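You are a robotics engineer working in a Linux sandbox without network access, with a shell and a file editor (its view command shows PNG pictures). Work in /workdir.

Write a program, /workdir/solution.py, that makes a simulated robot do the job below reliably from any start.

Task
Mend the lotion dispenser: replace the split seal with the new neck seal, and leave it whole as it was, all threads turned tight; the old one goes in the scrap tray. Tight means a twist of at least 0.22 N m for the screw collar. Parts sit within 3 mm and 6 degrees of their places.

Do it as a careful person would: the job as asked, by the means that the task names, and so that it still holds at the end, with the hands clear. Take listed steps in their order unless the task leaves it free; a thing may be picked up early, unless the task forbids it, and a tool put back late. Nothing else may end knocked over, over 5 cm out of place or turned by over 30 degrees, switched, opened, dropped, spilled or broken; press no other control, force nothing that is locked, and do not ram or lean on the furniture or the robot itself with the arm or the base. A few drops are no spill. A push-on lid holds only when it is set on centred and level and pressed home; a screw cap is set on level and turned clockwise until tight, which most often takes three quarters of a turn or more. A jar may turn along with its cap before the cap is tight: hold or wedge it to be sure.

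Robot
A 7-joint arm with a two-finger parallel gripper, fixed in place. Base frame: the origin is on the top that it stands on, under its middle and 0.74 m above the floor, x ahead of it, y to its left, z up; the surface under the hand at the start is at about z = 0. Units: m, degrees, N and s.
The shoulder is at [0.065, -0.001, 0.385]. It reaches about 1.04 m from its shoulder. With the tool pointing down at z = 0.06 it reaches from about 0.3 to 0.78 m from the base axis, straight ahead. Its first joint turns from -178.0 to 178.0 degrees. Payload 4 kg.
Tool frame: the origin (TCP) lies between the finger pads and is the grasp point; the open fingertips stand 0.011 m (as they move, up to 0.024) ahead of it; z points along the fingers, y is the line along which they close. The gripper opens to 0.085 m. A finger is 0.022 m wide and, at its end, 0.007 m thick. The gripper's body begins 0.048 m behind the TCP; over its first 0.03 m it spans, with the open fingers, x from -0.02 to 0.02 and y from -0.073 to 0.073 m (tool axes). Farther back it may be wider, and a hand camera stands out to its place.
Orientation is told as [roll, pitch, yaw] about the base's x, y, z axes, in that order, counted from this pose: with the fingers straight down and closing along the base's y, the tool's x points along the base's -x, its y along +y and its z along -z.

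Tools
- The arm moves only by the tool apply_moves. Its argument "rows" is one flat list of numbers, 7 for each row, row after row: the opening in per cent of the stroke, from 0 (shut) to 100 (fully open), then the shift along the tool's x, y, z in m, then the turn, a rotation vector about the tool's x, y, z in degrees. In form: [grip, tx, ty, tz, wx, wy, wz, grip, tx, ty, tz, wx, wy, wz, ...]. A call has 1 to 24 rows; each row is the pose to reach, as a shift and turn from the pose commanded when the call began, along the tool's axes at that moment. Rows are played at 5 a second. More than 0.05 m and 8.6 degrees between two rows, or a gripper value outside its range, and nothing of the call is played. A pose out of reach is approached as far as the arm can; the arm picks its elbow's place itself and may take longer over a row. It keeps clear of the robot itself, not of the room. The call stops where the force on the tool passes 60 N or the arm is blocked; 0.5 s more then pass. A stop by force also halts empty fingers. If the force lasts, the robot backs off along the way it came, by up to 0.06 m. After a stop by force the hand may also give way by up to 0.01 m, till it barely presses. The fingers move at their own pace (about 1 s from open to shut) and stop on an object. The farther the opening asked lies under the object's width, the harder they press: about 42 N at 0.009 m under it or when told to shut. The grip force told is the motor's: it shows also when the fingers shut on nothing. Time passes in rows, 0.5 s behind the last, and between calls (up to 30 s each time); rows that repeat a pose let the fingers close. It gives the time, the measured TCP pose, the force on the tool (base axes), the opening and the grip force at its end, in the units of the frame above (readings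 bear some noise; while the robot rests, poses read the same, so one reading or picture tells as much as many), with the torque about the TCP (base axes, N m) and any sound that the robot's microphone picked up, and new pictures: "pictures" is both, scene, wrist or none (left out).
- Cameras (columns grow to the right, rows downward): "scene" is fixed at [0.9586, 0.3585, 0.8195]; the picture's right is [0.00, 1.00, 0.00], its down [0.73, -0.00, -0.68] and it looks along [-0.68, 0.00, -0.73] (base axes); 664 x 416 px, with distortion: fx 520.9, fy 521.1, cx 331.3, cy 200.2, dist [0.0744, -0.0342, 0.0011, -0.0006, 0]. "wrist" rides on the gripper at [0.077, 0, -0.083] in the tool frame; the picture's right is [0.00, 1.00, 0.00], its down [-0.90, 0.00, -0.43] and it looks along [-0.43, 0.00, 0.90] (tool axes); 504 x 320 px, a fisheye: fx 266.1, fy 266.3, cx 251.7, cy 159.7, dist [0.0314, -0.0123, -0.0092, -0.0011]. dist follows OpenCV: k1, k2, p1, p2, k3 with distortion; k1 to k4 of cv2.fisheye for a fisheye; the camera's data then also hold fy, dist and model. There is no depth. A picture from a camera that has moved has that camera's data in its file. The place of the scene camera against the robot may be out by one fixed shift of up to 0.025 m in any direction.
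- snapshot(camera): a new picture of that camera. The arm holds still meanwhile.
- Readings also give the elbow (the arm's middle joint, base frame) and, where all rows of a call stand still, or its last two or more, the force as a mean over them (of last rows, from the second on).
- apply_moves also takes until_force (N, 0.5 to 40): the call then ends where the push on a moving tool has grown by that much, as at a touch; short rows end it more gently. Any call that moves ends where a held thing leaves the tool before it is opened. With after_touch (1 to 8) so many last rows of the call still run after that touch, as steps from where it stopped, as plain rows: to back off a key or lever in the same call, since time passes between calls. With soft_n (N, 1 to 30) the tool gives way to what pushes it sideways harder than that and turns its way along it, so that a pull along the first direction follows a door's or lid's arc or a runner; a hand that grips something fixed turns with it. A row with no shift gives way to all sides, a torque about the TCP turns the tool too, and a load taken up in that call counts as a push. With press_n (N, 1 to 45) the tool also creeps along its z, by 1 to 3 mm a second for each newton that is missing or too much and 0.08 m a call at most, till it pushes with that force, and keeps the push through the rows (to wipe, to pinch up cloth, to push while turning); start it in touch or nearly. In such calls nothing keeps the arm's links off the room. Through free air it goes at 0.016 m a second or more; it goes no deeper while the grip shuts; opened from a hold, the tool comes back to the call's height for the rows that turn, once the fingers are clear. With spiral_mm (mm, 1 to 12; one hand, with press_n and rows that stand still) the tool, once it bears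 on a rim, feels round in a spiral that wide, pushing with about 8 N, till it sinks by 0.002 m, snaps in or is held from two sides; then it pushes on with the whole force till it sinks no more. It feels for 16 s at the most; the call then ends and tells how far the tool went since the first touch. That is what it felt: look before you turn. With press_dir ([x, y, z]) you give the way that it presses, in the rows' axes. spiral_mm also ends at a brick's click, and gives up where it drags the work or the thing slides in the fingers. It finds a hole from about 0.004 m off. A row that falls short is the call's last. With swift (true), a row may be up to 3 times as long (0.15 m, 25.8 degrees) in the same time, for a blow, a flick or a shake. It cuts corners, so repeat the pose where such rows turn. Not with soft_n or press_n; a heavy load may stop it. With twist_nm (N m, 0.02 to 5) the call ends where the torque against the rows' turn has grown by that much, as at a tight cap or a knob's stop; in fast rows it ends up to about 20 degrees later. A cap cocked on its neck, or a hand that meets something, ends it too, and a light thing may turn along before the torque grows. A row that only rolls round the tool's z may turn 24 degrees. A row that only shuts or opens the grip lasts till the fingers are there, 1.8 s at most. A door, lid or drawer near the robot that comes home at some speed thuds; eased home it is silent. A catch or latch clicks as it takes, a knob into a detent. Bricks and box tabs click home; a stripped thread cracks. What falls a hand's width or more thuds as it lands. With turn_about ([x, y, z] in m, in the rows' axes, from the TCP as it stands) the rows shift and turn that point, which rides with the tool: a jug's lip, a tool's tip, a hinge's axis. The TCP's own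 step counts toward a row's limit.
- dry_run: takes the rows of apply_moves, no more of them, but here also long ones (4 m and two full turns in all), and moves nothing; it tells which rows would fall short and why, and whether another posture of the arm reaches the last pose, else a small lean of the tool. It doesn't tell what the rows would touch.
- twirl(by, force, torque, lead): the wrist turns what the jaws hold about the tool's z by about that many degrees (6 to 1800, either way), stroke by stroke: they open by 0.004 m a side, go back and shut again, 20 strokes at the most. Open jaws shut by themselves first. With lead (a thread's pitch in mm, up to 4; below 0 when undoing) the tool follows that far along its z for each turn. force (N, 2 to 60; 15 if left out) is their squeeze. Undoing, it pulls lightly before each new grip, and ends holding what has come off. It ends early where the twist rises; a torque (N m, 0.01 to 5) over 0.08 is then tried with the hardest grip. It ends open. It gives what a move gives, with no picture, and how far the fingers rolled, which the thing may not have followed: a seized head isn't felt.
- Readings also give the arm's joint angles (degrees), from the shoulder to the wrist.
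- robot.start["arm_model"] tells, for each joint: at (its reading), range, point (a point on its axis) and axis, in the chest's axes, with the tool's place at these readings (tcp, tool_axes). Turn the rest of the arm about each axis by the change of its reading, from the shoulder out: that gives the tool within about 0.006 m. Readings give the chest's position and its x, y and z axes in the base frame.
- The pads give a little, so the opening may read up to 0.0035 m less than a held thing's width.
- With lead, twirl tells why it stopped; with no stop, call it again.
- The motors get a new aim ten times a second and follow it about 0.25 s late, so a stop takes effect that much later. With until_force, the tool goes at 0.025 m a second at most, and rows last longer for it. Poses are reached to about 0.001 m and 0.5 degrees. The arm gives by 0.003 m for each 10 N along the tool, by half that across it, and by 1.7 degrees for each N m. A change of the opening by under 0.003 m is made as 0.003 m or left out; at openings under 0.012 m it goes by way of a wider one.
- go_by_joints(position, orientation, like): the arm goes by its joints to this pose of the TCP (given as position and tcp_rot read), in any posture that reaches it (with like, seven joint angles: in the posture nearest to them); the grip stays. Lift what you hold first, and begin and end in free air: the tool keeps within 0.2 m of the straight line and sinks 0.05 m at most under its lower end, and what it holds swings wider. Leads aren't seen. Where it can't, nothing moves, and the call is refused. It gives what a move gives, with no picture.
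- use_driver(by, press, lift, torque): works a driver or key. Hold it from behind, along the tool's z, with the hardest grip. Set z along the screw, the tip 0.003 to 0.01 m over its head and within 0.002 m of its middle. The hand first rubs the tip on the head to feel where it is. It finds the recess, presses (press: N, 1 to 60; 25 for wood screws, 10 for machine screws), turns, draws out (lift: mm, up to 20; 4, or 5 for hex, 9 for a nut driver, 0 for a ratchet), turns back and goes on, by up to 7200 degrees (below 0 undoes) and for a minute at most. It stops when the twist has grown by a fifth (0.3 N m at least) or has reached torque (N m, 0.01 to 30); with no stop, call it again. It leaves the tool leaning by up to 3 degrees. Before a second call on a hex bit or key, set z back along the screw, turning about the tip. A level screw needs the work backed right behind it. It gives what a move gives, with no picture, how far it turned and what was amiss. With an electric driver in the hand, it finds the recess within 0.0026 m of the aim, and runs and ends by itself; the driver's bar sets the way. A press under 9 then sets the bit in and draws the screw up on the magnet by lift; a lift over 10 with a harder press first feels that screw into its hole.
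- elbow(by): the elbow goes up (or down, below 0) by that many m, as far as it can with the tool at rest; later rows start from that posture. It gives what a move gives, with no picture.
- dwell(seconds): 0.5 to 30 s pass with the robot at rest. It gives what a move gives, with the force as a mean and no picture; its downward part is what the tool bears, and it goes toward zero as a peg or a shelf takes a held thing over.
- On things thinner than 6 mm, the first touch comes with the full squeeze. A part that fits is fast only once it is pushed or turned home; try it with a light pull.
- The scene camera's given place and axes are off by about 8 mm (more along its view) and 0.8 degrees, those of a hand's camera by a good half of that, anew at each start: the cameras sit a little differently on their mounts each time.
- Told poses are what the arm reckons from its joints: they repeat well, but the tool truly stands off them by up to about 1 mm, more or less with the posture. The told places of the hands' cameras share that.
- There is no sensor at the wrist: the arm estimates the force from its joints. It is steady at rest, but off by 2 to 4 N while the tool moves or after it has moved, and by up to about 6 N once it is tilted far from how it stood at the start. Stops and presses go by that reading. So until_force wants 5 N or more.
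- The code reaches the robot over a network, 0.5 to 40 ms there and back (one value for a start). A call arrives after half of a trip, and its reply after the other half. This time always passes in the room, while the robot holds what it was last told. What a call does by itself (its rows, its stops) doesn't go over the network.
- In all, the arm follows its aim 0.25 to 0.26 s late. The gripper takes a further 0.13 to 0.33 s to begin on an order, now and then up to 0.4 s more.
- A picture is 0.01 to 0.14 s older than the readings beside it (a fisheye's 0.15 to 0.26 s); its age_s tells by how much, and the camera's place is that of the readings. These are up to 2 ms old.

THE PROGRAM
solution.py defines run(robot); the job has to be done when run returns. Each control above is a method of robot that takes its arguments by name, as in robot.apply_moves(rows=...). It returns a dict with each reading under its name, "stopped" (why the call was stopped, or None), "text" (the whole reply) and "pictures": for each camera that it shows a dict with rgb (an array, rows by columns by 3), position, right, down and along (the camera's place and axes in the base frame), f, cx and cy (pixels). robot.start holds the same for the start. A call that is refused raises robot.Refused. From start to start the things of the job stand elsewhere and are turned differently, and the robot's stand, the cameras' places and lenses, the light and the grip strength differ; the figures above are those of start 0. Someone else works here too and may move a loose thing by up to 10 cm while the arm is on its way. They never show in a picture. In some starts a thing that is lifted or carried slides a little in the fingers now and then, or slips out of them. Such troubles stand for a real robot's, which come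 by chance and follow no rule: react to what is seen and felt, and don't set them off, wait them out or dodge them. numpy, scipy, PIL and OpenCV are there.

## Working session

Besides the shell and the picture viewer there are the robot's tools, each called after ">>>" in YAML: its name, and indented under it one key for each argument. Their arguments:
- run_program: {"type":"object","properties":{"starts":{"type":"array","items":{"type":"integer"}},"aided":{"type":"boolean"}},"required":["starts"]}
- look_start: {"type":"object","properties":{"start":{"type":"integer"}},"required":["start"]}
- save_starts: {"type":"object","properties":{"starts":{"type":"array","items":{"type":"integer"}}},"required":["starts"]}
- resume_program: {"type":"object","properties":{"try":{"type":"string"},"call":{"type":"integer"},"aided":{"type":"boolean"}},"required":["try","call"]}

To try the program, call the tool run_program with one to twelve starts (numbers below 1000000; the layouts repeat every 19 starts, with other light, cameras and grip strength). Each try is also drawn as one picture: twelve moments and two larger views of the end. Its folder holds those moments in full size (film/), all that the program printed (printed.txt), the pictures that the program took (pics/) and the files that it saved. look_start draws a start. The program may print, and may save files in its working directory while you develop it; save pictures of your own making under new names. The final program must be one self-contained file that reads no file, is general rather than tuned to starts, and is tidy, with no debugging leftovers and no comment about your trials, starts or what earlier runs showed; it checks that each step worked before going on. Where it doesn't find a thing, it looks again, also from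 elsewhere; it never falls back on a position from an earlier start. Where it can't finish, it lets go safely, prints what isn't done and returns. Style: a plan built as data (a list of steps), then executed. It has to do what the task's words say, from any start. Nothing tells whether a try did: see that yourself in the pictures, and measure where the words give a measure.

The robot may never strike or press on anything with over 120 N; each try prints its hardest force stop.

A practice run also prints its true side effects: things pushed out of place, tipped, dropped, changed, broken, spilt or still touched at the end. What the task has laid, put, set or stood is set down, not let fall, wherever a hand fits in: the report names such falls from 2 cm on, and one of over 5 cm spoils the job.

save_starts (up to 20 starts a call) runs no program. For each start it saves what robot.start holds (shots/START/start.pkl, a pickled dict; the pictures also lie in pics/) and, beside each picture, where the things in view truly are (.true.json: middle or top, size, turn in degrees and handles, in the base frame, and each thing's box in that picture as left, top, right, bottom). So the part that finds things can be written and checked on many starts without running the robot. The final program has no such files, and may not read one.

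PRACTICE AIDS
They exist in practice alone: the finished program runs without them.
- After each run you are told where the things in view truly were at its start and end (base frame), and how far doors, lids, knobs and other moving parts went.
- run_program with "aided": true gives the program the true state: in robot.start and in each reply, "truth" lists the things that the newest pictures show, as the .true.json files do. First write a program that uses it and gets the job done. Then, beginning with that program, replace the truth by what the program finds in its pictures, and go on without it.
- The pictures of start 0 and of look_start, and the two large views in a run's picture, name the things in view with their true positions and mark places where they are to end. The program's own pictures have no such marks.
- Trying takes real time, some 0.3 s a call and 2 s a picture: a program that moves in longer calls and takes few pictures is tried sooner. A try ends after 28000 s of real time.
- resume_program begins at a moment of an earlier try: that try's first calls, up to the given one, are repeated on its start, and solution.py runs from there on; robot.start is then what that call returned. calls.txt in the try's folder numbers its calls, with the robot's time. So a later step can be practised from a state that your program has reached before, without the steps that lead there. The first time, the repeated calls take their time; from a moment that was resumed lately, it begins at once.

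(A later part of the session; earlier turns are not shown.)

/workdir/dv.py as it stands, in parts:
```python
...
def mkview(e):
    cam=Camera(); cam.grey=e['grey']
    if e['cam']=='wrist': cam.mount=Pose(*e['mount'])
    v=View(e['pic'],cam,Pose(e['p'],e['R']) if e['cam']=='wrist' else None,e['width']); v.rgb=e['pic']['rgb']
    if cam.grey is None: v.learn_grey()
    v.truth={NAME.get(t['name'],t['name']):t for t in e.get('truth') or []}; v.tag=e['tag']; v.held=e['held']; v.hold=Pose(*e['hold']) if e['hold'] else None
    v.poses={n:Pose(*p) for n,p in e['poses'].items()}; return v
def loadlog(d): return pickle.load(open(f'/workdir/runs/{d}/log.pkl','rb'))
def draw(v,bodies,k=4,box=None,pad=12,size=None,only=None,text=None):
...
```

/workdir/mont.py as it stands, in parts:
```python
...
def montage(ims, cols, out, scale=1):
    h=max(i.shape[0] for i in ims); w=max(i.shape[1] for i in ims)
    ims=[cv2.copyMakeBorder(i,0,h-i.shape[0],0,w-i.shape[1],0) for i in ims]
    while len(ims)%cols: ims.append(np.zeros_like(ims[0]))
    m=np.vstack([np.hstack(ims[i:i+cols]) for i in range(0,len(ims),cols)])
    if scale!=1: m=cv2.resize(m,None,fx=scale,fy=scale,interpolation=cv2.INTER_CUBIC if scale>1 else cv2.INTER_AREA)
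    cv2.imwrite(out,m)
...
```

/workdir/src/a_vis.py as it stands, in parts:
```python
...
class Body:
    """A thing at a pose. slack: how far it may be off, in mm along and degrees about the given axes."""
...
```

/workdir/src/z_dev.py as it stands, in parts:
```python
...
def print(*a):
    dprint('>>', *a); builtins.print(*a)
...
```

```bash
cd /workdir; sed -n 330,610p src/d_job.py; cat src/z_dev.py src/y_inject.py; cat lg.sh; cat dv.py
```

```text
        arm, points = self.arm, hand_points(self.arm.opening)
        if self.held:
            skin = self.hold.local(SKINS[self.held][::4])
            points = np.vstack([points, np.c_[skin, np.zeros(len(skin))]])
        obstacles, start = self.room.obstacles(), arm.aim
        lowest = max(min(start.p[2], 0.3), goal.p[2])
        wanted = min(0.008, *(min(obstacles.gap(pose, points)) - 0.003 for pose in (start, goal)))
        for level in np.arange(lowest, max(lowest, HIGH) + 0.01, 0.02):
            corners = [pose.shifted(UP * max(level - pose.p[2], 0)) for pose in (start, goal)]
            if all(min(obstacles.gap(pose, points)) > max(wanted, 0.001) for pose in arm.path(*corners, 0.02)):
                break
        return corners + [goal]

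    def travel(self, goal):
        """Goes to a pose; where the arm gets cramped on the way, goes again in another posture."""
        with suppress(OutOfReach):
            for pose in self.route(goal):
                self.arm.move(pose)
            return
        self.change_posture(SWIVEL * (strain(goal, self.room.bench) > SWIVEL or not self.arm.fell_short))
        for pose in self.route(goal):
            self.arm.move(pose)

    def change_posture(self, swivel):
        """Goes high over the bottle and untwists the arm there."""
        arm, bottle = self.arm, self.room.poses['bottle'].p
        hub = overhead(bottle, HIGH + 0.04, bearing(bottle))
        with suppress(OutOfReach):
            arm.follow(arm.aim.shifted(UP * max(hub.p[2] - arm.aim.p[2], 0)), 0.035)
        with suppress(OutOfReach):
            arm.follow(Pose(hub.p, swing(arm.aim.axis, -UP) @ arm.aim.R), 0.035)
        arm.settle(hub, swivel)

    # ------------------------------------------------------------ handling

    def reach_in(self, hand):
        if self.arm.feel(hand) > 0.003:
            self.room.failed.append(hand)
            raise Trouble('the fingers met something on the way in')

    def take(self, name, where):
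        """Takes a part from wherever it is, pulling or unscrewing it off the bottle."""
        arm, part = self.arm, PARTS[name]
        hand = self.locate(name, where)
        pose = squared(name, self.room.poses[name], -hand.R[:, 1])
        self.reach_in(hand)
        self.hold = self.first_hold = pose.inverse() * arm.hand
        if name == 'collar' and self.on_thread(pose):
            self.unscrew()
        arm.jaws(part.shut)
        arm.let_grip_steady()
        self.lose(name)
        self.held = name
        if not arm.gripping:
            raise Trouble(f'the fingers have missed the {name}')
        arm.rise(0.016, 0.004)
        arm.rise(CLEAR[name] - 0.01 if pose.p[2] > 0.09 else 0.015)
        self.check_hold()

    def unscrew(self):
        for _ in range(2):
            self.arm.twirl(by=-900, force=40, lead=-3)
            if 'come off' in self.arm.stopped:
                return
        raise Trouble('the collar does not come off')

    def put(self, where):
        """Carries the held part to its goal or to a stage on the way, lowers it by feel and lets go. Gives the stop."""
        arm, name = self.arm, self.held
        stop, hand = self.choose_stop(where)
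        if stop.where == 'tray':
            self.check_tray(hand)
            stop, hand = self.choose_stop(where)
        clear = 0.035 if stop.where in ('table', 'tray') else CLEAR[name]
        for _ in range(3):
            self.travel(hand.shifted(UP * (clear + 0.005)))
            self.check_hold()
            before = hand
            hand = hand_for(name, stop, self.hold, self.room.around(name, stop.pose), lambda h: h.turn_to(before))[1]
            if hand is None:
                raise Trouble(f'the {name} has slid too far in the fingers')
            if hand.turn_to(before) < 8:
                break
        arm.move(hand.shifted(UP * clear))
        arm.heard = ''
        high = self.lower(hand)
        if stop.where in ('bottle', 'stand') and high > ON_RIM.get(name, np.inf):
            high = self.feel_in(hand)
        if name == 'head' and stop.where == 'bottle':
            high = self.snap_on(hand)
        if high > 0.006:
            arm.rise(clear - high, 0.008)
            self.room.blocked += [stop.pose.p] * (stop.where == 'table')
            raise Trouble(f'the {name} does not go down into its place')
        self.held, self.room.poses[name] = None, self.left_at(stop, hand)
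        arm.jaws(PARTS[name].open)
        arm.back_off(APPROACH)
        return stop

    def check_tray(self, hand):
        self.travel(hand.shifted(UP * 0.15))
        view = self.look()
        pose, score = self.refit('tray', [view], on_table(8, 8))
        if score > LIKELY:
            self.room.poses['tray'] = pose
        else:
            self.find('tray', [view])

    def lower(self, hand):
        """Lowers the held part until it bears; gives how far it is still above its place."""
        if self.arm.feel(hand.shifted(0.012 * UP), 6) < 0.002:
            self.arm.feel(hand.shifted(-0.001 * UP), 6, 0.002)
        return self.arm.hand.p[2] - hand.p[2]

    def feel_in(self, hand):
        """Feels round for the opening while the held part bears on a rim."""
        arm = self.arm
        arm.play([arm.aim] * 3, press_n=9, spiral_mm=3, press_dir=(arm.aim.R.T @ -UP).tolist())
        return arm.hand.p[2] - hand.p[2]

    def snap_on(self, hand):
        """Pushes the held head straight down until it snaps onto its stem."""
        arm = self.arm
        for _ in range(10):
            if 'snap' in arm.heard or arm.hand.p[2] < hand.p[2] - 0.003 or arm.reply['contact_force'][2] > 30:
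                break
            arm.play([arm.aim.shifted(-0.002 * UP)] * 2)
        high = arm.hand.p[2] - hand.p[2]
        arm.move(arm.hand.shifted(0.0005 * UP))
        return high

    def press(self, name, opening, top, force):
        """Presses a part home with the fingertips."""
        arm, pose = self.arm, self.room.poses[name]
        hand = overhead(pose.p, top + fingertip(opening), bearing(pose.p))
        arm.move(hand.shifted(0.03 * UP))
        arm.jaws(opening)
        arm.feel(hand.shifted(-0.012 * UP), force, 0.002)
        arm.move(hand.shifted(0.04 * UP), 0.02)
        arm.jaws(PARTS[name].open)

    def check_place(self, name, where):
        """Sees that a part that was let go stands in its place."""
        place = self.room.poses[name]
        if where == 'bottle' and name == 'new seal':
            self.press(name, 0.030, SEATS[name] + 0.016, 12)
        elif where == 'bottle' and name == 'head':
            self.press(name, 0.0, SEATS[name] + 0.022, 25)
        pose, score = self.measure(name, self.look())
        if score < SURE:
            self.lose(name)
            self.search(name)
            pose = self.room.poses[name]
        self.room.poses[name] = pose
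        off, room = pose.p - place.p, {'table': 0.03, 'tray': 0.018}.get(where, 0.004)
        if np.linalg.norm(off[:2]) > room:
            raise Trouble(f'the {name} is not where it was put')
        if angle_between(pose.axis, place.axis) > 5 or abs(off[2]) > 0.003:
            raise Trouble(f'the {name} does not sit level in its place')
        if name == 'head' and where == 'bottle' and abs(wrap(pose.yaw - place.yaw)) > 3.5:
            raise Trouble('the spout points another way than before')

    def recover(self, name):
        """After trouble: lets things come to rest, and frees the hand unless it still has the part."""
        arm = self.arm
        arm.wait(3)
        if self.held and arm.gripping:
            return
        self.held, self.last_seen = None, arm.hand.p
        self.lose(name)
        arm.jaws(max(arm.opening, PARTS[name].open))
        arm.follow(arm.aim.shifted(-APPROACH * arm.aim.axis), 0.02)

    # ------------------------------------------------------------ steps

    def bring(self, name, where):
        """Brings a part to its goal. One that lies the wrong way up is stood up stage by stage."""
        failures = 0
        for _ in range(12):
            try:
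                if not self.held:
                    failures = 0
                    self.take(name, where)
                stop = self.put(where if failures < 2 else None)
                if stop.where == where and (where != 'table' or stop.pose.tilt < 1):
                    return self.check_place(name, where)
                self.lose(name)
            except Lost:
                raise
            except Trouble as trouble:
                print(f'  {name}: {trouble}')
                failures += 1
                self.recover(name)
        raise Trouble(f'the {name} did not get to the {where}')

    def look_at_neck(self):
        for facing in (0, 70, -70):
            pose, score = self.refit('neck', self.looks_at(self.room.poses['neck'].p + 0.133 * UP, 0.07, [facing]), on_table(3))
            if score > LIKELY - 0.1:
                self.room.poses['neck'] = pose
                return
        raise Trouble('the open neck cannot be made out')

    def tighten(self):
        arm, room = self.arm, self.room
        for _ in range(4):
            hand = self.locate('collar')
            if not self.on_thread(room.poses['collar']):
                self.bring('collar', 'bottle')
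                continue
            self.reach_in(hand)
            arm.twirl(by=1000, force=25, torque=TIGHTENING_TORQUE, lead=3)
            tight = 'torque asked for' in arm.stopped
            arm.opening = arm.width
            arm.jaws(PARTS['collar'].open)
            arm.rise(0.075)
            axis = room.poses['collar'].p
            views = self.looks_at(upright(axis, 0.14).p, 0.085, (-60, 60))
            pose, score = self.refit('collar', views, (3, 3, 4, 3, 3, 0), upright(axis, SEATS['collar'] + 0.003))
            down = score > LIKELY and pose.p[2] < SEATS['collar'] + 0.0025 and pose.tilt < 4
            room.poses['collar'] = pose
            if tight and down:
                room.poses['collar'], _ = self.refit('collar', views, on_table(3), upright(pose.p, SEATS['collar']))
                axis, yaw = room.poses['collar'].p, room.poses['bottle'].yaw
                room.poses['bottle'], _ = self.refit('bottle', views, on_table(0.3, 3), upright(axis, 0, yaw))
                room.poses['pump'], _ = self.refit('pump', views, on_table(0.7), upright(axis, SEATS['pump']))
                return
            print('  collar: it is not yet down and tight')
            if tight:
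                self.bring('collar', 'bottle')
        raise Trouble('the collar does not get tight')

    def stand_clear(self):
        """Sets down what is still held, and lifts the hand away."""
        arm = self.arm
        for _ in range(3):
            if self.held and arm.gripping:
                with suppress(Trouble):
                    self.put(None)
        if self.held and arm.gripping:
            arm.feel(arm.aim.shifted(-arm.aim.p[2] * UP), 6)
        arm.jaws(max(arm.opening, 0.07))
        arm.follow(arm.aim.shifted(UP * max(HIGH - 0.04 - arm.aim.p[2], 0)), 0.035)


PLAN = [
    ('find the things', Job.survey, ()),
    ('pull the head off', Job.bring, ('head', 'table')),
    ('unscrew the collar', Job.bring, ('collar', 'table')),
    ('lift the pump into its stand', Job.bring, ('pump', 'stand')),
    ('put the split seal in the scrap tray', Job.bring, ('old seal', 'tray')),
    ('look at the open neck', Job.look_at_neck, ()),
    ('fit the new seal', Job.bring, ('new seal', 'bottle')),
    ('put the pump back', Job.bring, ('pump', 'bottle')),
    ('set the collar on', Job.bring, ('collar', 'bottle')),
    ('turn the collar tight', Job.tighten, ()),
    ('press the head on', Job.bring, ('head', 'bottle')),
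]


def run(robot):
    job = Job(robot)
    for index, (label, step, arguments) in enumerate(PLAN):
        try:
            step(job, *arguments)
        except Trouble as trouble:
            print(f'Stopped: {trouble}. Not done: ' + '; '.join(entry[0] for entry in PLAN[index:]) + '.')
            break
    else:
        print('The dispenser is mended.')
    with suppress(Trouble):
        job.stand_clear()


# ======== dev wrapper ========
import pickle, time, traceback, builtins
_f = open('dev.txt', 'w'); LOG = []; TRUTH = {}; STATE = {}
NAME = {'pump head': 'head', 'screw collar': 'collar', 'lotion pump': 'pump', 'split seal': 'old seal', 'neck seal': 'new seal'}
def dprint(*a):
    _f.write(' '.join(map(str, a)) + '\n'); _f.flush()
def print(*a):
    dprint('>>', *a); builtins.print(*a)
def r1(x, k=1): return np.round(np.array(x, float), k).tolist()
def centre_of(name, pose):
    s = SKINS[name]; return pose.apply((s.min(0) + s.max(0)) / 2 if name != 'head' else np.array([0.0195, 0, 0.011]))
def versus(name, pose):
    t = TRUTH.get(name)
    if not t: return ''
    return f"err {r1((centre_of(name, pose) - t['centre']) * 1000)} tilt {pose.tilt:.1f}/{t['tilt']}" + (f" yaw {wrap(pose.yaw - t['yaw']):.1f}" if name == 'head' else '')
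_call = Arm.call
def call(self, control, **k):
    r = _call(self, control, **k); STATE['n'] = STATE.get('n', 0) + 1
    for t in r.get('truth', []): TRUTH[NAME.get(t['name'], t['name'])] = t
    if control == 'snapshot':
        job = STATE['job']
        LOG.append(dict(tag=f"{STATE.get('step','')} {sys._getframe(2).f_code.co_name if sys._getframe(2).f_code.co_name != 'look' else sys._getframe(3).f_code.co_name}", cam=k['camera'], pic=r['pictures'][k['camera']], p=self.hand.p, R=self.hand.R, truth=r.get('truth'), width=self.width, held=job.held,
                        hold=(job.hold.p, job.hold.R) if job.held else None, mount=(self.cameras['wrist'].mount.p, self.cameras['wrist'].mount.R), grey=self.cameras[k['camera']].grey,
                        poses={n: (p.p, p.R) for n, p in job.room.poses.items()}, call=STATE['n']))
    elif 'position' in r:
        if self.bench is not None and hasattr(self, 'hand'):
            _h2 = Pose(r['position'], Rotation.from_euler('xyz', r['tcp_rot'], degrees=True).as_matrix() @ turn(UP * 180) @ DOWN)
            STATE['headroom'] = min(STATE.get('headroom', (9, 0)), (round(headroom(self.bench, np.array(r['elbow']), _h2), 3), STATE['n']))
        extra = {x: r[x] for x in r if x in ('heard', 'fingers rolled') or 'reach' in x or 'first touch' in x}
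        if r['stopped'] or extra: dprint('    #%d' % STATE['n'], r['t'], control, (r['stopped'] or '')[:60], extra, r['position'], r['contact_force'], r['width'])
    return r
Arm.call = call
import sys
def traced(cls, name, show):
    f = getattr(cls, name)
    def g(self, *a, **k):
        out = f(self, *a, **k); dprint('   ', name, show(self, a, out)); return out
    setattr(cls, name, g); return g
traced(Job, 'measure', lambda s, a, o: f'[{len(LOG)-1}] {a[0]} {o[1]:.2f} {r1(o[0].p*1000)} {versus(a[0], o[0])}')
traced(Job, 'check_hold', lambda s, a, o: f'[{len(LOG)-1}] {s.held} in hand {r1(s.hold.inverse().p*1000)} {r1(turn_of(DOWN @ s.hold.R))} sc {STATE.get("sc",0):.2f} w {s.arm.width} f {s.arm.reply["grip_force"]} {versus(s.held, s.arm.hand * s.hold.inverse())}')
traced(Job, 'refit', lambda s, a, o: f'{a[0]} {o[1]:.2f} {r1(o[0].p*1000)} tilt {o[0].tilt:.1f} yaw {o[0].yaw:.1f}' + (f" true {TRUTH['bulk lotion bottle']['centre'][:2]} {TRUTH['bulk lotion bottle']['yaw']}" if a[0] in ('bottle', 'neck') and 'bulk lotion bottle' in TRUTH else ''))
for _n in ('lower', 'feel_in', 'snap_on'): traced(Job, _n, lambda s, a, o: f'{o*1000:.1f}')
traced(Job, 'calibrate', lambda s, a, o: f"{o} {r1(s.arm.cameras['wrist'].mount.p*1000)} {r1(turn_of(s.arm.cameras['wrist'].mount.R),2)} spout {s.spout_turn:.1f}")
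def _h(h): return f"lean {angle_between(h.axis,-UP):.0f}{'U' if h.R[2,0]>0 else 'D'} roll {posture(h).joints[6] if posture(h) else 999:.0f} strain {strain(h, STATE['job'].room.bench):.0f} at {r1(h.p*1000,0)}"
traced(Job, 'choose_grip', lambda s, a, o: f'{a[0]} {_h(o)}')
traced(Job, 'choose_stop', lambda s, a, o: f'{o[0].where} tilt {o[0].pose.tilt:.0f} {_h(o[1])}')
traced(Job, 'inspect', lambda s, a, o: f'[{len(LOG)-1}] #{STATE["n"]} {a[0]} {o} ' + (f'{r1(s.room.poses[a[0]].p*1000)} tilt {s.room.poses[a[0]].tilt:.0f} {versus(a[0], s.room.poses[a[0]])}' if o else f'{r1(a[1][0].p*1000)}'))
traced(Job, 'change_posture', lambda s, a, o: f'#{STATE["n"]} {a}')
traced(Job, 'recover', lambda s, a, o: f'#{STATE["n"]} held {s.held} {r1(s.arm.hand.p*1000,0)}')
_best_fit = best_fit
def best_fit(*a, **k):
    out = _best_fit(*a, **k); STATE['sc'] = max(out[1], STATE.get('sc', 0)); return out
_ch = Job.check_hold
def check_hold(self):
    STATE['sc'] = 0; _ch(self)
Job.check_hold = check_hold
_init = Job.__init__
def init(self, robot):
    _init(self, robot); STATE['job'] = self
Job.__init__ = init
def labelled(label, step, args):
    def g(job, *a):
        STATE['step'] = ' '.join(a)[:12] or label[:8]; dprint(f'== {label} #{STATE.get("n",0)} t={job.arm.reply["t"]}'); step(job, *a)
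    return label, g, args
PLAN = [labelled(*e) for e in PLAN]
_run = run
def run(robot):
    t0 = time.process_time()
    try: _run(robot)
    except Exception: dprint(traceback.format_exc()); builtins.print(traceback.format_exc()[-600:])
    finally:
        dprint('cpu', round(time.process_time() - t0), 'calls', STATE.get('n'), 'headroom', STATE.get('headroom'))
        pickle.dump(LOG, open('log.pkl', 'wb'))


INJECT = dict(p=0.4, tilt=35, only=None)
_travel = Job.travel
def travel(self, goal):
    arm = self.arm
    if 'rng' not in STATE:
        STATE['rng'] = np.random.default_rng(int(self.robot.start['pictures']['scene']['rgb'].astype(np.int64).sum())); STATE['seen'] = set()
    rng, key = STATE['rng'], STATE.get('step')
    if self.held and key not in STATE['seen']:
        STATE['seen'].add(key)
        if rng.random() < INJECT['p'] and (INJECT['only'] is None or self.held in INJECT['only']):
            s = rng.uniform(0.15, 0.9)
            z = max(arm.aim.p[2], goal.p[2]) + (0.0 if self.held == 'pump' else 0.02)
            at = arm.aim.p + s * (goal.p - arm.aim.p)
            mid = overhead(at, z, heading(arm.aim.R[:, 0]))
            tilt = rng.uniform(-1, 1) * INJECT['tilt'] * (0.3 if self.held == 'pump' else 1)
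            mid = mid.turned(turn(mid.R[:, 1] * tilt), mid.p)
            if strain(mid, self.room.bench) < 30:
                _travel(self, mid)
                d = unit((goal.p - at) * [1, 1, 0]) * rng.uniform(0.002, 0.012)
                shut, arm.opening = arm.opening, PARTS[self.held].width + 0.005
                arm.play([mid.shifted(d * k) for k in range(1, 4)]); arm.wait(0.5); arm.jaws(shut); arm.wait(2); arm.look('scene')
                t = TRUTH.get(self.held, {})
                b = self.room.poses['bottle']
                dprint('INJECT', self.held, '#%d' % STATE['n'], 'from', r1(b.local(mid.p), 2), 'to', r1(b.local(np.array(t.get('centre', (0, 0, 0)))), 3), 'tilt', t.get('tilt'))
                raise Trouble('injected drop')
    _travel(self, goal)
Job.travel = travel
#!/bin/bash
# lg.sh run "from-pattern" "to-pattern"
sed -n "/$2/,/$3/p" runs/$1/dev.txt | grep -v '^    refit' | sed 's/stopped in row/row/; s/the force on the tool changed by as much[ a-z]*/touch/; s/apply_moves//; s/the tool went since the first touch/went/' | cut -c1-${4:-190}
import pickle, glob, sys, time
for _p in sorted(glob.glob('/workdir/src/[a-e]_*.py')): exec(open(_p).read())
from mont import montage
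NAME={'pump head':'head','screw collar':'collar','lotion pump':'pump','split seal':'old seal','neck seal':'new seal'}
def r1(x,k=1): return np.round(np.array(x,float),k).tolist()
def centre_of(name, pose):
    s = SKINS[name]; return pose.apply((s.min(0) + s.max(0)) / 2 if name != 'head' else np.array([0.0195, 0, 0.011]))
def mkview(e):
    cam=Camera(); cam.grey=e['grey']
    if e['cam']=='wrist': cam.mount=Pose(*e['mount'])
    v=View(e['pic'],cam,Pose(e['p'],e['R']) if e['cam']=='wrist' else None,e['width']); v.rgb=e['pic']['rgb']
    if cam.grey is None: v.learn_grey()
    v.truth={NAME.get(t['name'],t['name']):t for t in e.get('truth') or []}; v.tag=e['tag']; v.held=e['held']; v.hold=Pose(*e['hold']) if e['hold'] else None
    v.poses={n:Pose(*p) for n,p in e['poses'].items()}; return v
def loadlog(d): return pickle.load(open(f'/workdir/runs/{d}/log.pkl','rb'))
def draw(v,bodies,k=4,box=None,pad=12,size=None,only=None,text=None):
    tr=[Trace(v,b,bodies) for b in bodies if only is None or b.name in only]
    if box is None:
        px=np.vstack([t.pixels for t in tr]+[np.zeros((0,2))]); box=np.r_[np.maximum(px.min(0)-pad,0),px.max(0)+pad].astype(int) if len(px) else np.r_[0,0,504,320]
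    box=np.array(box)
    im=v.rgb[box[1]:box[3],box[0]:box[2],::-1]
    if size: k=min(size[0]/im.shape[1],size[1]/im.shape[0])
    im=cv2.resize(im,None,fx=k,fy=k,interpolation=cv2.INTER_CUBIC)
    for t in tr:
        for p,o in zip(t.pixels,t.outline):
            cv2.circle(im,tuple(np.round(((p-box[:2]+0.5)*k-0.5)*16).astype(int)),14,(255,0,255) if o else (0,255,255),-1,cv2.LINE_AA,4)
    cv2.putText(im,text or getattr(v,'tag',''),(2,12),0,0.45,(255,255,0),1)
    return im
```

```bash
cd /workdir; ls runs | tail -14; grep -n -A14 "INJECT" runs/030_start203/dev.txt | tail -60 | cut -c1-200; echo ------; grep -n ">>\|INJECT\|==" runs/030_start203/dev.txt | head -40 | cut -c1-200
```

```text
025_start203
026_start1
027_start1
028_start1
029_start18
030_start200
030_start203
030_start204
030_start205
030_start206
030_start207
030_start208
030_start210
030_start211
54:INJECT pump #127 from [-0.14, 0.0, 0.29] to [-0.259, -0.019, 0.017] tilt 79
55->>   pump: injected drop
56-    recover #130 held None [278.0, 11.0, 337.0]
57-    inspect [26] #147 pump True [164.2, -11.6, 21.9] tilt 79 err [-0.5, -0.3, 0.3] tilt 79.1/79
58-    choose_grip pump lean 44U roll -78 strain 5 at [148.0, -29.0, 40.0]
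59-    #149 275.6 apply_moves  {'out of reach, approached as far as the arm can': 'row 10 (row 10: joint 4 at its end (1 is at the shoulder); short by 0.003 m and 5.0 degrees)'} [0.2329, -0.0296, 0.15
60-    #150 276.3 apply_moves  {'out of reach, approached as far as the arm can': 'row 1 (row 1: joint 4 at its end (1 is at the shoulder); short by 0.003 m and 5.0 degrees)'} [0.234, -0.0314, 0.1582]
61-    change_posture #153 (0,)
62-    refit pump 0.09 [165.1, -10.8, 21.9] tilt 79.1 yaw 12.0
63-    refit pump 0.12 [165.6, -11.0, 22.2] tilt 79.8 yaw 11.4
64-    measure [27] pump 0.09 [165.1, -10.8, 21.9] err [0.4, 1.0, 0.3] tilt 79.1/79
65-    inspect [31] #179 pump True [164.1, -11.3, 22.5] tilt 79 err [-0.6, 0.0, 0.9] tilt 79.0/79
66-    choose_grip pump lean 44U roll -78 strain 5 at [148.0, -28.0, 41.0]
67-    #181 335.8 apply_moves  {'out of reach, approached as far as the arm can': 'row 10 (row 10: joint 4 at its end (1 is at the shoulder); short by 0.003 m and 8.0 degrees)'} [0.2283, -0.0332, 0.15
68-    #182 336.6 apply_moves  {'out of reach, approached as far as the arm can': 'row 1 (row 1: joint 4 at its end (1 is at the shoulder); short by 0.002 m and 6.0 degrees)'} [0.2284, -0.0332, 0.1577
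------
1:== find the things #0 t=0.0
5:== pull the head off #20 t=33.6
19:== unscrew the collar #43 t=66.8
29:>>   collar: it has slipped out of the fingers
45:== lift the pump into its stand #104 t=207.7
54:INJECT pump #127 from [-0.14, 0.0, 0.29] to [-0.259, -0.019, 0.017] tilt 79
55:>>   pump: injected drop
97:>>   pump: the pump cannot be made out
139:>>   pump: the pump cannot be made out
181:>>   pump: the pump cannot be made out
223:>>   pump: the pump cannot be made out
265:>>   pump: the pump cannot be made out
307:>>   pump: the pump cannot be made out
349:>>   pump: the pump cannot be made out
391:>>   pump: the pump cannot be made out
433:>>   pump: the pump cannot be made out
475:>>   pump: the pump cannot be made out
517:>>   pump: the pump cannot be made out
519:>> Stopped: the pump did not get to the stand. Not done: lift the pump into its stand; put the split seal in the scrap tray; look at the open neck; fit the new seal; put the pump back; set the col
```

```bash
cd /workdir; for s in 205 206 207 210 211; do echo "##### $s"; grep -n ">>\|INJECT\|==" runs/030_start$s/dev.txt | head -50 | cut -c1-170; done
```

```text
##### 205
1:== find the things #0 t=0.0
5:== pull the head off #20 t=33.9
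15:INJECT head #40 from [0.0, -0.12, 0.26] to [-0.067, -0.135, 0.011] tilt 0
16:>>   head: injected drop
31:== unscrew the collar #83 t=121.0
46:== lift the pump into its stand #110 t=223.5
55:INJECT pump #134 from [-0.03, 0.0, 0.29] to [-0.098, 0.026, 0.017] tilt 79
56:>>   pump: injected drop
61:>>   pump: the hand cannot get at the pump
64:>>   pump: the hand cannot get at the pump
69:>>   pump: the hand cannot get at the pump
72:>>   pump: the hand cannot get at the pump
77:>>   pump: the hand cannot get at the pump
80:>>   pump: the hand cannot get at the pump
83:>>   pump: the hand cannot get at the pump
88:>>   pump: the hand cannot get at the pump
91:>>   pump: the hand cannot get at the pump
94:>>   pump: the hand cannot get at the pump
97:>>   pump: the hand cannot get at the pump
99:>> Stopped: the pump did not get to the stand. Not done: lift the pump into its stand; put the split seal in the scrap tray; look at the open neck; fit the new seal; p
##### 206
1:== find the things #0 t=0.0
5:== pull the head off #21 t=33.3
19:== unscrew the collar #44 t=67.0
33:== lift the pump into its stand #71 t=167.9
42:INJECT pump #93 from [-0.04, 0.0, 0.29] to [-0.1, -0.001, 0.117] tilt 95
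43:>>   pump: injected drop
59:>>   pump: stopped in row 5: the arm was blocked (hand on something outside); the commanded pose is now the measured one
86:    STATE['step'] = ' '.join(a)[:12] or label[:8]; dprint(f'== {label} #{STATE.get("n",0)} t={job.arm.reply["t"]}'); step(job, *a)
##### 207
1:== find the things #0 t=0.0
5:== pull the head off #20 t=34.0
19:== unscrew the collar #43 t=67.4
29:INJECT collar #66 from [-0.01, 0.05, 0.26] to [0.155, 0.316, 0.017] tilt 174
30:>>   collar: injected drop
32:>> Stopped: the collar is not to be seen. Not done: unscrew the collar; lift the pump into its stand; put the split seal in the scrap tray; look at the open neck; fit 
##### 210
1:== find the things #0 t=0.0
5:== pull the head off #20 t=34.9
19:== unscrew the collar #44 t=69.5
34:== lift the pump into its stand #72 t=165.7
48:== put the split seal in the scrap tray #97 t=199.3
57:INJECT old seal #117 from [0.06, -0.01, 0.21] to [0.086, -0.019, 0.022] tilt 128
58:>>   old seal: injected drop
76:>>   old seal: the old seal does not sit level in its place
93:>>   old seal: the old seal does not sit level in its place
111:>>   old seal: the old seal does not sit level in its place
128:>>   old seal: the old seal does not sit level in its place
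150:>>   old seal: the old seal does not sit level in its place
172:>>   old seal: the old seal does not sit level in its place
189:>>   old seal: the old seal does not sit level in its place
206:>>   old seal: the old seal does not sit level in its place
226:>>   old seal: the old seal does not sit level in its place
236:>>   old seal: the fingers met something on the way in
254:>>   old seal: the old seal does not sit level in its place
256:>> Stopped: the old seal did not get to the tray. Not done: put the split seal in the scrap tray; look at the open neck; fit the new seal; put the pump back; set the 
##### 211
1:== find the things #0 t=0.0
5:== pull the head off #20 t=33.0
19:== unscrew the collar #43 t=65.3
29:INJECT collar #66 from [-0.07, -0.09, 0.26] to [0.002, -0.129, 0.014] tilt 180
30:>>   collar: injected drop
46:== lift the pump into its stand #110 t=216.1
54:INJECT pump #131 from [-0.13, 0.0, 0.29] to [-0.117, -0.036, 0.017] tilt 79
55:>>   pump: injected drop
73:== put the split seal in the scrap tray #177 t=321.7
89:== look at the open neck #205 t=358.5
91:== fit the new seal #209 t=363.4
100:INJECT new seal #229 from [0.07, -0.03, 0.21] to [0.126, 0.067, 0.008] tilt 180
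101:>>   new seal: injected drop
142:== put the pump back #365 t=583.5
155:== set the collar on #390 t=615.8
164:INJECT collar #412 from [-0.02, -0.02, 0.25] to [-0.026, -0.028, 0.145] tilt 90
165:>>   collar: injected drop
193:>>   collar: the collar does not go down into its place
201:>>   collar: the collar does not go down into its place
214:>>   collar: it has slipped out of the fingers
229:>>   collar: the collar does not go down into its place
237:>>   collar: the collar does not go down into its place
258:>>   collar: it has slipped out of the fingers
274:== turn the collar tight #722 t=1182.0
285:== press the head on #737 t=1269.0
294:INJECT head #758 from [0.0, -0.04, 0.25] to [0.09, -0.277, 0.009] tilt 101
295:>>   head: injected drop
331:>> The dispenser is mended.
```

```bash
cd /workdir; sed -n 57,130p runs/030_start210/dev.txt | grep -v '^    refit' | cut -c1-190; echo; sed -n 164,273p runs/030_start211/dev.txt | grep -v '^    refit' | sed 's/stopped in row/row/; s/the force on the tool changed by as much[ a-z]*/touch/; s/apply_moves//; s/the tool went since the first touch/went/' | cut -c1-190
```

```text
INJECT old seal #117 from [0.06, -0.01, 0.21] to [0.086, -0.019, 0.022] tilt 128
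>>   old seal: injected drop
    recover #120 held None [571.0, 143.0, 252.0]
    inspect [24] #138 old seal True [578.4, 140.0, 5.9] tilt 18 err [-5.1, -0.3, -8.7] tilt 18.3/128
    choose_grip old seal lean 13D roll -17 strain 1 at [586.0, 139.0, 35.0]
    measure [25] old seal 0.90 [580.7, 141.2, 10.4] err [-2.3, 0.4, -4.4] tilt 23.5/128
    choose_grip old seal lean 14D roll -5 strain 0 at [589.0, 138.0, 39.0]
    #147 278.3 apply_moves stopped in row 2: the held thing left the tool; the commande {} [0.5918, 0.1375, 0.0428] [0.5, 0.5, 0.7] 0.0384
    check_hold [26] old seal in hand [-8.0, 0.6, 33.7] [0.6, 32.1, 0.0] sc 0.86 w 0.0397 f 4.9 err [-4.6, -0.0, -4.5] tilt 44.9/136
    choose_stop tray tilt 0 lean 32U roll -10 strain 1 at [740.0, 113.0, 37.0]
    choose_stop tray tilt 0 lean 32U roll -10 strain 1 at [738.0, 117.0, 37.0]
    check_hold [28] old seal in hand [-6.6, 0.5, 36.5] [0.7, 28.3, -0.0] sc 0.61 w 0.0392 f 3.9 err [0.7, -0.1, -7.7] tilt 3.9/170
    lower -1.3
    measure [29] old seal 0.99 [749.6, 117.7, -1.2] err [0.8, -0.2, -5.4] tilt 1.7/180
>>   old seal: the old seal does not sit level in its place
    recover #171 held None [696.0, 109.0, 117.0]
    inspect [33] #187 old seal True [750.5, 118.1, -1.5] tilt 2 err [1.3, 0.0, -5.7] tilt 1.6/180
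    choose_grip old seal lean 2U roll 1 strain 0 at [750.0, 118.0, 28.0]
    measure [34] old seal 0.58 [750.4, 118.2, -1.5] err [1.2, 0.1, -5.7] tilt 1.6/180
    choose_grip old seal lean 2U roll 1 strain 0 at [750.0, 118.0, 28.0]
    check_hold [35] old seal in hand [-5.7, 0.3, 34.0] [0.0, 20.4, -0.2] sc 0.55 w 0.0397 f 4.0 err [-2.4, -0.4, -10.4] tilt 18.8/180
    choose_stop tray tilt 0 lean 20U roll -0 strain 0 at [743.0, 117.0, 38.0]
    choose_stop tray tilt 0 lean 20U roll -0 strain 0 at [743.0, 117.0, 38.0]
    check_hold [37] old seal in hand [-6.5, 0.5, 35.1] [0.1, 22.5, -0.2] sc 0.62 w 0.0397 f 3.9 err [0.6, 0.2, -11.3] tilt 2.1/161
    lower -1.3
    measure [38] old seal 0.96 [753.8, 119.5, -1.5] err [0.5, 0.4, -5.7] tilt 2.4/180
>>   old seal: the old seal does not sit level in its place
    recover #217 held None [708.0, 111.0, 121.0]
    inspect [42] #233 old seal True [753.8, 119.4, 0.0] tilt 0 err [0.8, 0.4, -4.2] tilt 0.0/180
    choose_grip old seal lean 5U roll -0 strain 0 at [752.0, 119.0, 30.0]
    measure [43] old seal 0.59 [754.0, 119.4, 0.0] err [1.0, 0.4, -4.2] tilt 0.0/180
    choose_grip old seal lean 5U roll 0 strain 0 at [752.0, 119.0, 30.0]
    #241 421.6 apply_moves stopped in row 2: the held thing left the tool; the commande {} [0.7527, 0.1195, 0.0306] [1.5, -0.7, -1.4] 0.0403
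    check_hold [44] old seal in hand [-6.7, 0.1, 34.2] [0.1, 23.2, -0.1] sc 0.59 w 0.0403 f 3.1 err [-1.2, -0.2, -9.1] tilt 18.3/180
    choose_stop tray tilt 0 lean 23U roll 0 strain 0 at [743.0, 117.0, 38.0]
    choose_stop tray tilt 0 lean 23U roll 0 strain 0 at [743.0, 117.0, 38.0]
    check_hold [46] old seal in hand [-7.0, 0.3, 37.9] [-0.0, 23.0, -0.1] sc 0.69 w 0.0403 f 3.2 err [1.9, 0.3, -8.9] tilt 0.2/162
    lower -0.9
    measure [47] old seal 0.99 [752.7, 118.7, -1.5] err [0.5, -0.3, -5.7] tilt 1.9/180
>>   old seal: the old seal does not sit level in its place
    recover #262 held None [707.0, 111.0, 124.0]
    inspect [51] #279 old seal True [752.6, 118.5, 0.0] tilt 0 err [0.6, -0.5, -4.2] tilt 0.0/180
    choose_grip old seal lean 5U roll -0 strain 0 at [751.0, 118.0, 30.0]
    measure [52] old seal 0.57 [752.7, 118.5, 0.0] err [0.7, -0.5, -4.2] tilt 0.0/180
    choose_grip old seal lean 5U roll -0 strain 0 at [751.0, 118.0, 30.0]
    check_hold [53] old seal in hand [-7.2, -0.0, 34.8] [0.1, 23.9, -0.2] sc 0.56 w 0.0397 f 4.4 err [-2.1, -0.1, -9.6] tilt 18.8/180
    choose_stop tray tilt 0 lean 24U roll 0 strain 0 at [743.0, 117.0, 39.0]
    choose_stop tray tilt 0 lean 24U roll 0 strain 0 at [742.0, 117.0, 39.0]
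    check_hold [55] old seal in hand [-7.0, 0.3, 35.2] [0.1, 23.8, -0.2] sc 0.67 w 0.0397 f 4.4 err [1.6, 0.1, -9.8] tilt 0.0/161
    lower -1.0
    measure [56] old seal 0.97 [752.3, 118.4, -1.6] err [1.2, -0.7, -5.8] tilt 1.7/180
>>   old seal: the old seal does not sit level in its place
    recover #308 held None [706.0, 111.0, 120.0]
    inspect [60] #325 old seal True [752.3, 118.7, -1.7] tilt 1 err [1.3, -0.5, -5.9] tilt 1.3/180

INJECT collar #412 from [-0.02, -0.02, 0.25] to [-0.026, -0.028, 0.145] tilt 90
>>   collar: injected drop
    recover #415 held None [384.0, 382.0, 300.0]
    inspect [73] #430 collar False [337.5, 302.5, 0.0]
    inspect [76] #441 collar False [335.0, 302.5, 0.0]
    inspect [80] #456 collar True [343.9, 385.2, 144.7] tilt 91 err [-0.5, -0.9, 0.6] tilt 90.6/90
    choose_grip collar lean 16U roll -2 strain 0 at [331.0, 368.0, 154.0]
    measure [81] collar 0.68 [344.5, 384.8, 144.7] err [-0.1, -1.3, 0.6] tilt 90.6/90
    choose_grip collar lean 16U roll -4 strain 0 at [331.0, 368.0, 154.0]
    check_hold [82] collar in hand [19.3, -0.1, 14.2] [-0.0, -73.2, -0.0] sc 0.66 w 0.0548 f 34.2 err [0.3, -0.9, 1.5] tilt 88.8/92
    choose_stop table tilt 55 lean 18D roll -0 strain 0 at [385.0, 165.0, 42.0]
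    check_hold [83] collar in hand [20.1, -0.1, 14.4] [0.3, -70.3, 0.2] sc 0.61 w 0.0548 f 33.6 err [0.5, -0.1, 1.5] tilt 52.3/128
    #476 749.0  row 7: touch{} [0.3841, 0.1646, 0.0437] [-1.4, -1.3, 2.5] 0.0548
    lower 1.9
    inspect [87] #493 collar True [396.8, 171.1, 0.0] tilt 0 err [-0.2, -0.9, 0.0] tilt 0.0/180
    choose_grip collar lean 0U roll 0 strain 0 at [397.0, 171.0, 29.0]
    measure [88] collar 0.70 [396.3, 170.9, 0.0] err [-0.7, -1.1, 0.0] tilt 0.0/180
    choose_grip collar lean 0U roll 0 strain 0 at [396.0, 171.0, 29.0]
    check_hold [89] collar in hand [1.0, 0.2, 27.2] [0.1, 0.6, 0.0] sc 0.65 w 0.0548 f 33.7 err [0.3, -0.6, 2.2] tilt 0.7/180
    choose_stop bottle tilt 0 lean 1U roll 0 strain 0 at [381.0, 395.0, 155.0]
    check_hold [90] collar in hand [1.6, 0.1, 27.0] [-0.0, 2.5, 0.0] sc 0.65 w 0.0548 f 33.9 err [0.9, 0.3, 2.3] tilt 2.1/180
    #513 804.0  row 8: touch{} [0.3799, 0.3931, 0.1758] [-1.1, -1.4, 3.8] 0.0548
    lower 21.4
    #514 821.1   {'went': [-0.0015, -0.0016, -0.0005]} [0.3786, 0.3914, 0.1751] [5.4, -0.6, 9.1] 0.0548
    feel_in 20.7
>>   collar: the collar does not go down into its place
    recover #516 held collar [375.0, 391.0, 224.0]
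    choose_stop bottle tilt 0 lean 3U roll -0 strain 0 at [380.0, 393.0, 154.0]
    check_hold [91] collar in hand [0.5, -0.0, 26.8] [-0.0, 5.9, 0.0] sc 0.63 w 0.0548 f 33.9 err [0.8, 0.2, 2.2] tilt 3.1/179
    #522 832.5  row 5: touch{} [0.379, 0.3924, 0.1983] [-1.2, -1.7, 1.9] 0.0548
    lower 44.2
    #523 836.3  row 3: it sank and bears again, or is held from t {'went': [0.0012, 0.0, -0.0222]} [0.3801, 0.3926, 0.1753] [-1.7, -0.7, 3.4] 0.0548
    feel_in 21.2
>>   collar: the collar does not go down into its place
    recover #525 held collar [380.0, 392.0, 229.0]
    choose_stop table tilt 0 lean 6U roll 0 strain 0 at [382.0, 164.0, 27.0]
    check_hold [92] collar in hand [-4.7, 0.0, 31.5] [0.0, 12.9, 0.0] sc 0.62 w 0.0548 f 33.8 err [0.0, -0.5, -3.5] tilt 6.9/177
    #532 852.1  row 7: touch{} [0.3832, 0.1642, 0.0326] [-1.3, -2.1, 3.3] 0.0548
    lower 0.9
    inspect [96] #549 collar True [385.2, 165.3, 28.0] tilt 180 err [0.2, -0.7, -5.0] tilt 180.0/171
    choose_grip collar lean 65U roll -146 strain 23 at [382.0, 154.0, 21.0]
    measure [97] collar 0.67 [385.7, 166.2, 28.0] err [0.7, 0.2, -5.0] tilt 180.0/171
    choose_grip collar lean 65U roll -147 strain 23 at [382.0, 155.0, 21.0]
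    #560 898.6  row 1: the held thing left the tool; the commande {} [0.3819, 0.1551, 0.052] [-2.8, -3.5, 4.3] 0.03
>>   collar: it has slipped out of the fingers
    recover #565 held None [369.0, 116.0, 71.0]
    inspect [101] #580 collar True [385.5, 165.8, 0.0] tilt 0 err [-0.5, -1.2, -0.0] tilt 0.0/180
    choose_grip collar lean 0U roll -0 strain 0 at [385.0, 166.0, 29.0]
    measure [102] collar 0.70 [385.1, 165.6, 0.0] err [-0.9, -1.4, -0.0] tilt 0.0/180
    choose_grip collar lean 0U roll -0 strain 0 at [385.0, 166.0, 29.0]
    check_hold [103] collar in hand [0.7, 0.1, 27.4] [0.1, 5.3, -0.2] sc 0.67 w 0.0548 f 34.4 err [1.0, -0.7, 1.7] tilt 5.2/180
    choose_stop bottle tilt 0 lean 5U roll 0 strain 0 at [380.0, 393.0, 155.0]
    check_hold [104] collar in hand [1.2, -0.2, 26.8] [0.1, 4.8, -0.2] sc 0.66 w 0.0548 f 33.7 err [0.3, 0.7, 2.0] tilt 0.7/175
    #600 963.2  row 8: touch{} [0.3802, 0.3922, 0.1766] [0.2, -1.6, 3.3] 0.0548
    lower 22.5
    #601 980.4   {'went': [0.0, -0.002, -0.0013]} [0.3804, 0.3904, 0.1751] [3.4, 1.7, 9.0] 0.0548
    feel_in 21.0
>>   collar: the collar does not go down into its place
    recover #603 held collar [378.0, 389.0, 224.0]
    choose_stop bottle tilt 0 lean 5U roll 0 strain 0 at [380.0, 393.0, 154.0]
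    check_hold [105] collar in hand [0.4, -0.1, 26.4] [0.2, 7.1, -0.2] sc 0.61 w 0.0548 f 33.9 err [0.8, 0.2, 2.2] tilt 2.5/179
    #609 991.6  row 5: touch{} [0.3788, 0.3921, 0.1977] [-0.6, -2.8, 2.4] 0.0548
    lower 44.1
    #610 995.2  row 3: it sank and bears again, or is held from t {'went': [0.0005, 0.0007, -0.0218]} [0.3797, 0.392, 0.1752] [-1.9, -1.5, 2.6] 0.0548
    feel_in 21.6
>>   collar: the collar does not go down into its place
    recover #612 held collar [380.0, 392.0, 229.0]
    choose_stop table tilt 0 lean 7U roll -1 strain 0 at [382.0, 163.0, 26.0]
    check_hold [106] collar in hand [-0.0, 0.3, 26.6] [0.4, 8.6, -0.2] sc 0.63 w 0.0548 f 34.2 err [0.6, -0.2, 2.0] tilt 1.6/177
    #619 1010.7  row 6: touch{} [0.3819, 0.1641, 0.0307] [-0.8, -1.9, 3.6] 0.0548
    lower 4.4
    #632 1027.6   {'out of reach, approached as far as the arm can': 'row 1 (row 1: joint 6, 7 at its end (1 is at the shoulder); short by 0.002 m and 5.0 degrees)'} [0.3825, 0.175, 0.3069] 
    #633 1028.3   {'out of reach, approached as far as the arm can': 'row 1 (row 1: joint 6, 7 at its end (1 is at the shoulder); short by 0.003 m and 7.0 degrees)'} [0.382, 0.1738, 0.3069] 
    #634 1029.0   {'out of reach, approached as far as the arm can': 'row 1 (row 1: joint 6, 7 at its end (1 is at the shoulder); short by 0.023 m and 0.0 degrees)'} [0.3813, 0.1729, 0.318] 
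    #635 1029.8   {'out of reach, approached as far as the arm can': 'row 1 (row 1: joint 6, 7 at its end (1 is at the shoulder); short by 0.033 m and 0.0 degrees)'} [0.3812, 0.1743, 0.3191]
    change_posture #636 (0,)
    inspect [110] #647 collar True [384.7, 166.2, 31.5] tilt 178 err [-0.1, -0.3, 3.5] tilt 177.9/180
    choose_grip collar lean 38U roll -166 strain 11 at [387.0, 172.0, 25.0]
    change_posture #660 (35,)
    measure [111] collar 0.94 [384.2, 166.2, 31.5] err [-0.6, -0.3, 3.5] tilt 177.9/180
    choose_grip collar lean 33U roll -165 strain 11 at [386.0, 171.0, 25.0]
    check_hold [112] collar in hand [8.5, 0.1, -4.0] [-0.2, -146.8, -0.5] sc 0.97 w 0.0548 f 33.8 err [-0.9, -0.6, 4.8] tilt 179.6/180
    choose_stop table tilt 90 lean 57D roll 1 strain 0 at [387.0, 156.0, 36.0]
    #676 1114.3  row 15: the held thing left the tool; the command {} [0.3875, 0.1562, 0.0763] [-3.0, -2.6, 4.4] 0.0396
>>   collar: it has slipped out of the fingers
    recover #681 held None [395.0, 120.0, 101.0]
    inspect [116] #697 collar True [378.1, 223.2, 0.0] tilt 0 err [-0.9, -0.8, 0.0] tilt 0.0/0
    choose_grip collar lean 0D roll 0 strain 0 at [378.0, 223.0, 29.0]
    measure [117] collar 0.84 [378.3, 223.0, 0.0] err [-0.7, -1.0, 0.0] tilt 0.0/0
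    choose_grip collar lean 0D roll 0 strain 0 at [378.0, 223.0, 29.0]
    check_hold [118] collar in hand [0.9, -0.1, 26.7] [-0.3, 0.1, 0.0] sc 0.73 w 0.0551 f 33.7 err [0.8, -0.4, 2.0] tilt 0.3/0
    choose_stop bottle tilt 0 lean 0U roll -0 strain 0 at [381.0, 395.0, 154.0]
    check_hold [119] collar in hand [1.1, -0.2, 26.5] [-0.0, -0.0, 0.0] sc 0.73 w 0.0551 f 33.6 err [0.5, -0.0, 1.5] tilt 0.6/1
    #718 1178.3  row 7: touch{} [0.3815, 0.3944, 0.1558] [-1.0, -1.0, 3.5] 0.0551
    lower 1.8
    measure [120] collar 0.73 [381.3, 394.4, 127.5] err [-0.7, -0.6, 0.5] tilt 0.0/0
```

```bash
cd /workdir; cat > e20.py <<'E'
from dv import *
ims=[]
L=loadlog('030_start203')
for i in (26,27):
    v=mkview(L[i]); p=mkview(L[27]).poses['pump']; ims.append(draw(v,[Body('pump',p)],box=(0,0,504,320),k=1.25))
L=loadlog('030_start205')
idx=[i for i,e in enumerate(L) if 'pump' in e['tag']]
print(idx,[L[i]['tag'] for i in idx][:12])
for i in idx[2:6]:
    v=mkview(L[i]); ims.append(draw(v,[],box=(0,0,504,320) if L[i]['cam']=='wrist' else (80,0,584,320),k=1.25))
montage(ims,2)
E
cat mont.py; python3 e20.py
```

```text
import sys, pickle, cv2, numpy as np
def montage(ims, cols, out, scale=1):
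    h=max(i.shape[0] for i in ims); w=max(i.shape[1] for i in ims)
    ims=[cv2.copyMakeBorder(i,0,h-i.shape[0],0,w-i.shape[1],0) for i in ims]
    while len(ims)%cols: ims.append(np.zeros_like(ims[0]))
    m=np.vstack([np.hstack(ims[i:i+cols]) for i in range(0,len(ims),cols)])
    if scale!=1: m=cv2.resize(m,None,fx=scale,fy=scale,interpolation=cv2.INTER_CUBIC if scale>1 else cv2.INTER_AREA)
    cv2.imwrite(out,m)
if __name__=='__main__':
    log=pickle.load(open(sys.argv[1]+'/log.pkl','rb'))
    cols=int(sys.argv[2]); scale=float(sys.argv[3])
    idx=[int(i) for i in sys.argv[4].split(',')] if len(sys.argv)>4 and sys.argv[4]!='all' else range(len(log))
    crop=[int(i) for i in sys.argv[5].split(',')] if len(sys.argv)>5 else None
    ims=[]
    for i in idx:
        im=log[i]['pic']['rgb'][:,:,::-1].copy()
        if crop: im=im[crop[1]:crop[3],crop[0]:crop[2]].copy()
        elif im.shape[1]>504: im=cv2.resize(im,(504,316),interpolation=cv2.INTER_AREA)
        im=cv2.resize(im,None,fx=scale,fy=scale,interpolation=cv2.INTER_CUBIC if scale>1 else cv2.INTER_AREA)
        cv2.putText(im,f"{i} {log[i]['tag']}",(3,14),0,0.5,(255,255,0),1); ims.append(im)
    montage(ims,cols,'v/m.png')
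[21, 22, 23, 24, 25, 26, 27, 28, 29, 30, 31, 32, 33, 34, 35, 36, 37, 38, 39, 40, 41, 42, 43, 44, 45, 46, 47, 48, 49, 50, 51, 52, 53, 54, 55, 56, 57, 58, 59, 60, 61, 62, 63, 64, 65, 66, 67, 68, 69, 70, 71, 72, 73, 74, 75, 76, 77, 78, 79, 80, 81, 82, 83, 84, 85, 86, 87, 88, 89, 90, 91, 92, 93, 94, 95] ['pump stand locate', 'pump stand check_hold', 'pump stand travel', 'pump stand look_at', 'pump stand look_at', 'pump stand look_at', 'pump stand look_at', 'pump stand look_at', 'pump stand look_at', 'pump stand look_at', 'pump stand look_at', 'pump stand look_at']Traceback (most recent call last):
  File "/workdir/e20.py", line 11, in <module>
    montage(ims,2)
    ~~~~~~~^^^^^^^
TypeError: montage() missing 1 required positional argument: 'out'
```

```bash
cd /workdir; sed -i "s/^from mont import montage/from mont import montage as _montage\ndef montage(ims, cols, out='v\/m.png', scale=1): _montage(ims, cols, out, scale)/" dv.py; python3 e20.py >/dev/null
```

```text
(no output)
```

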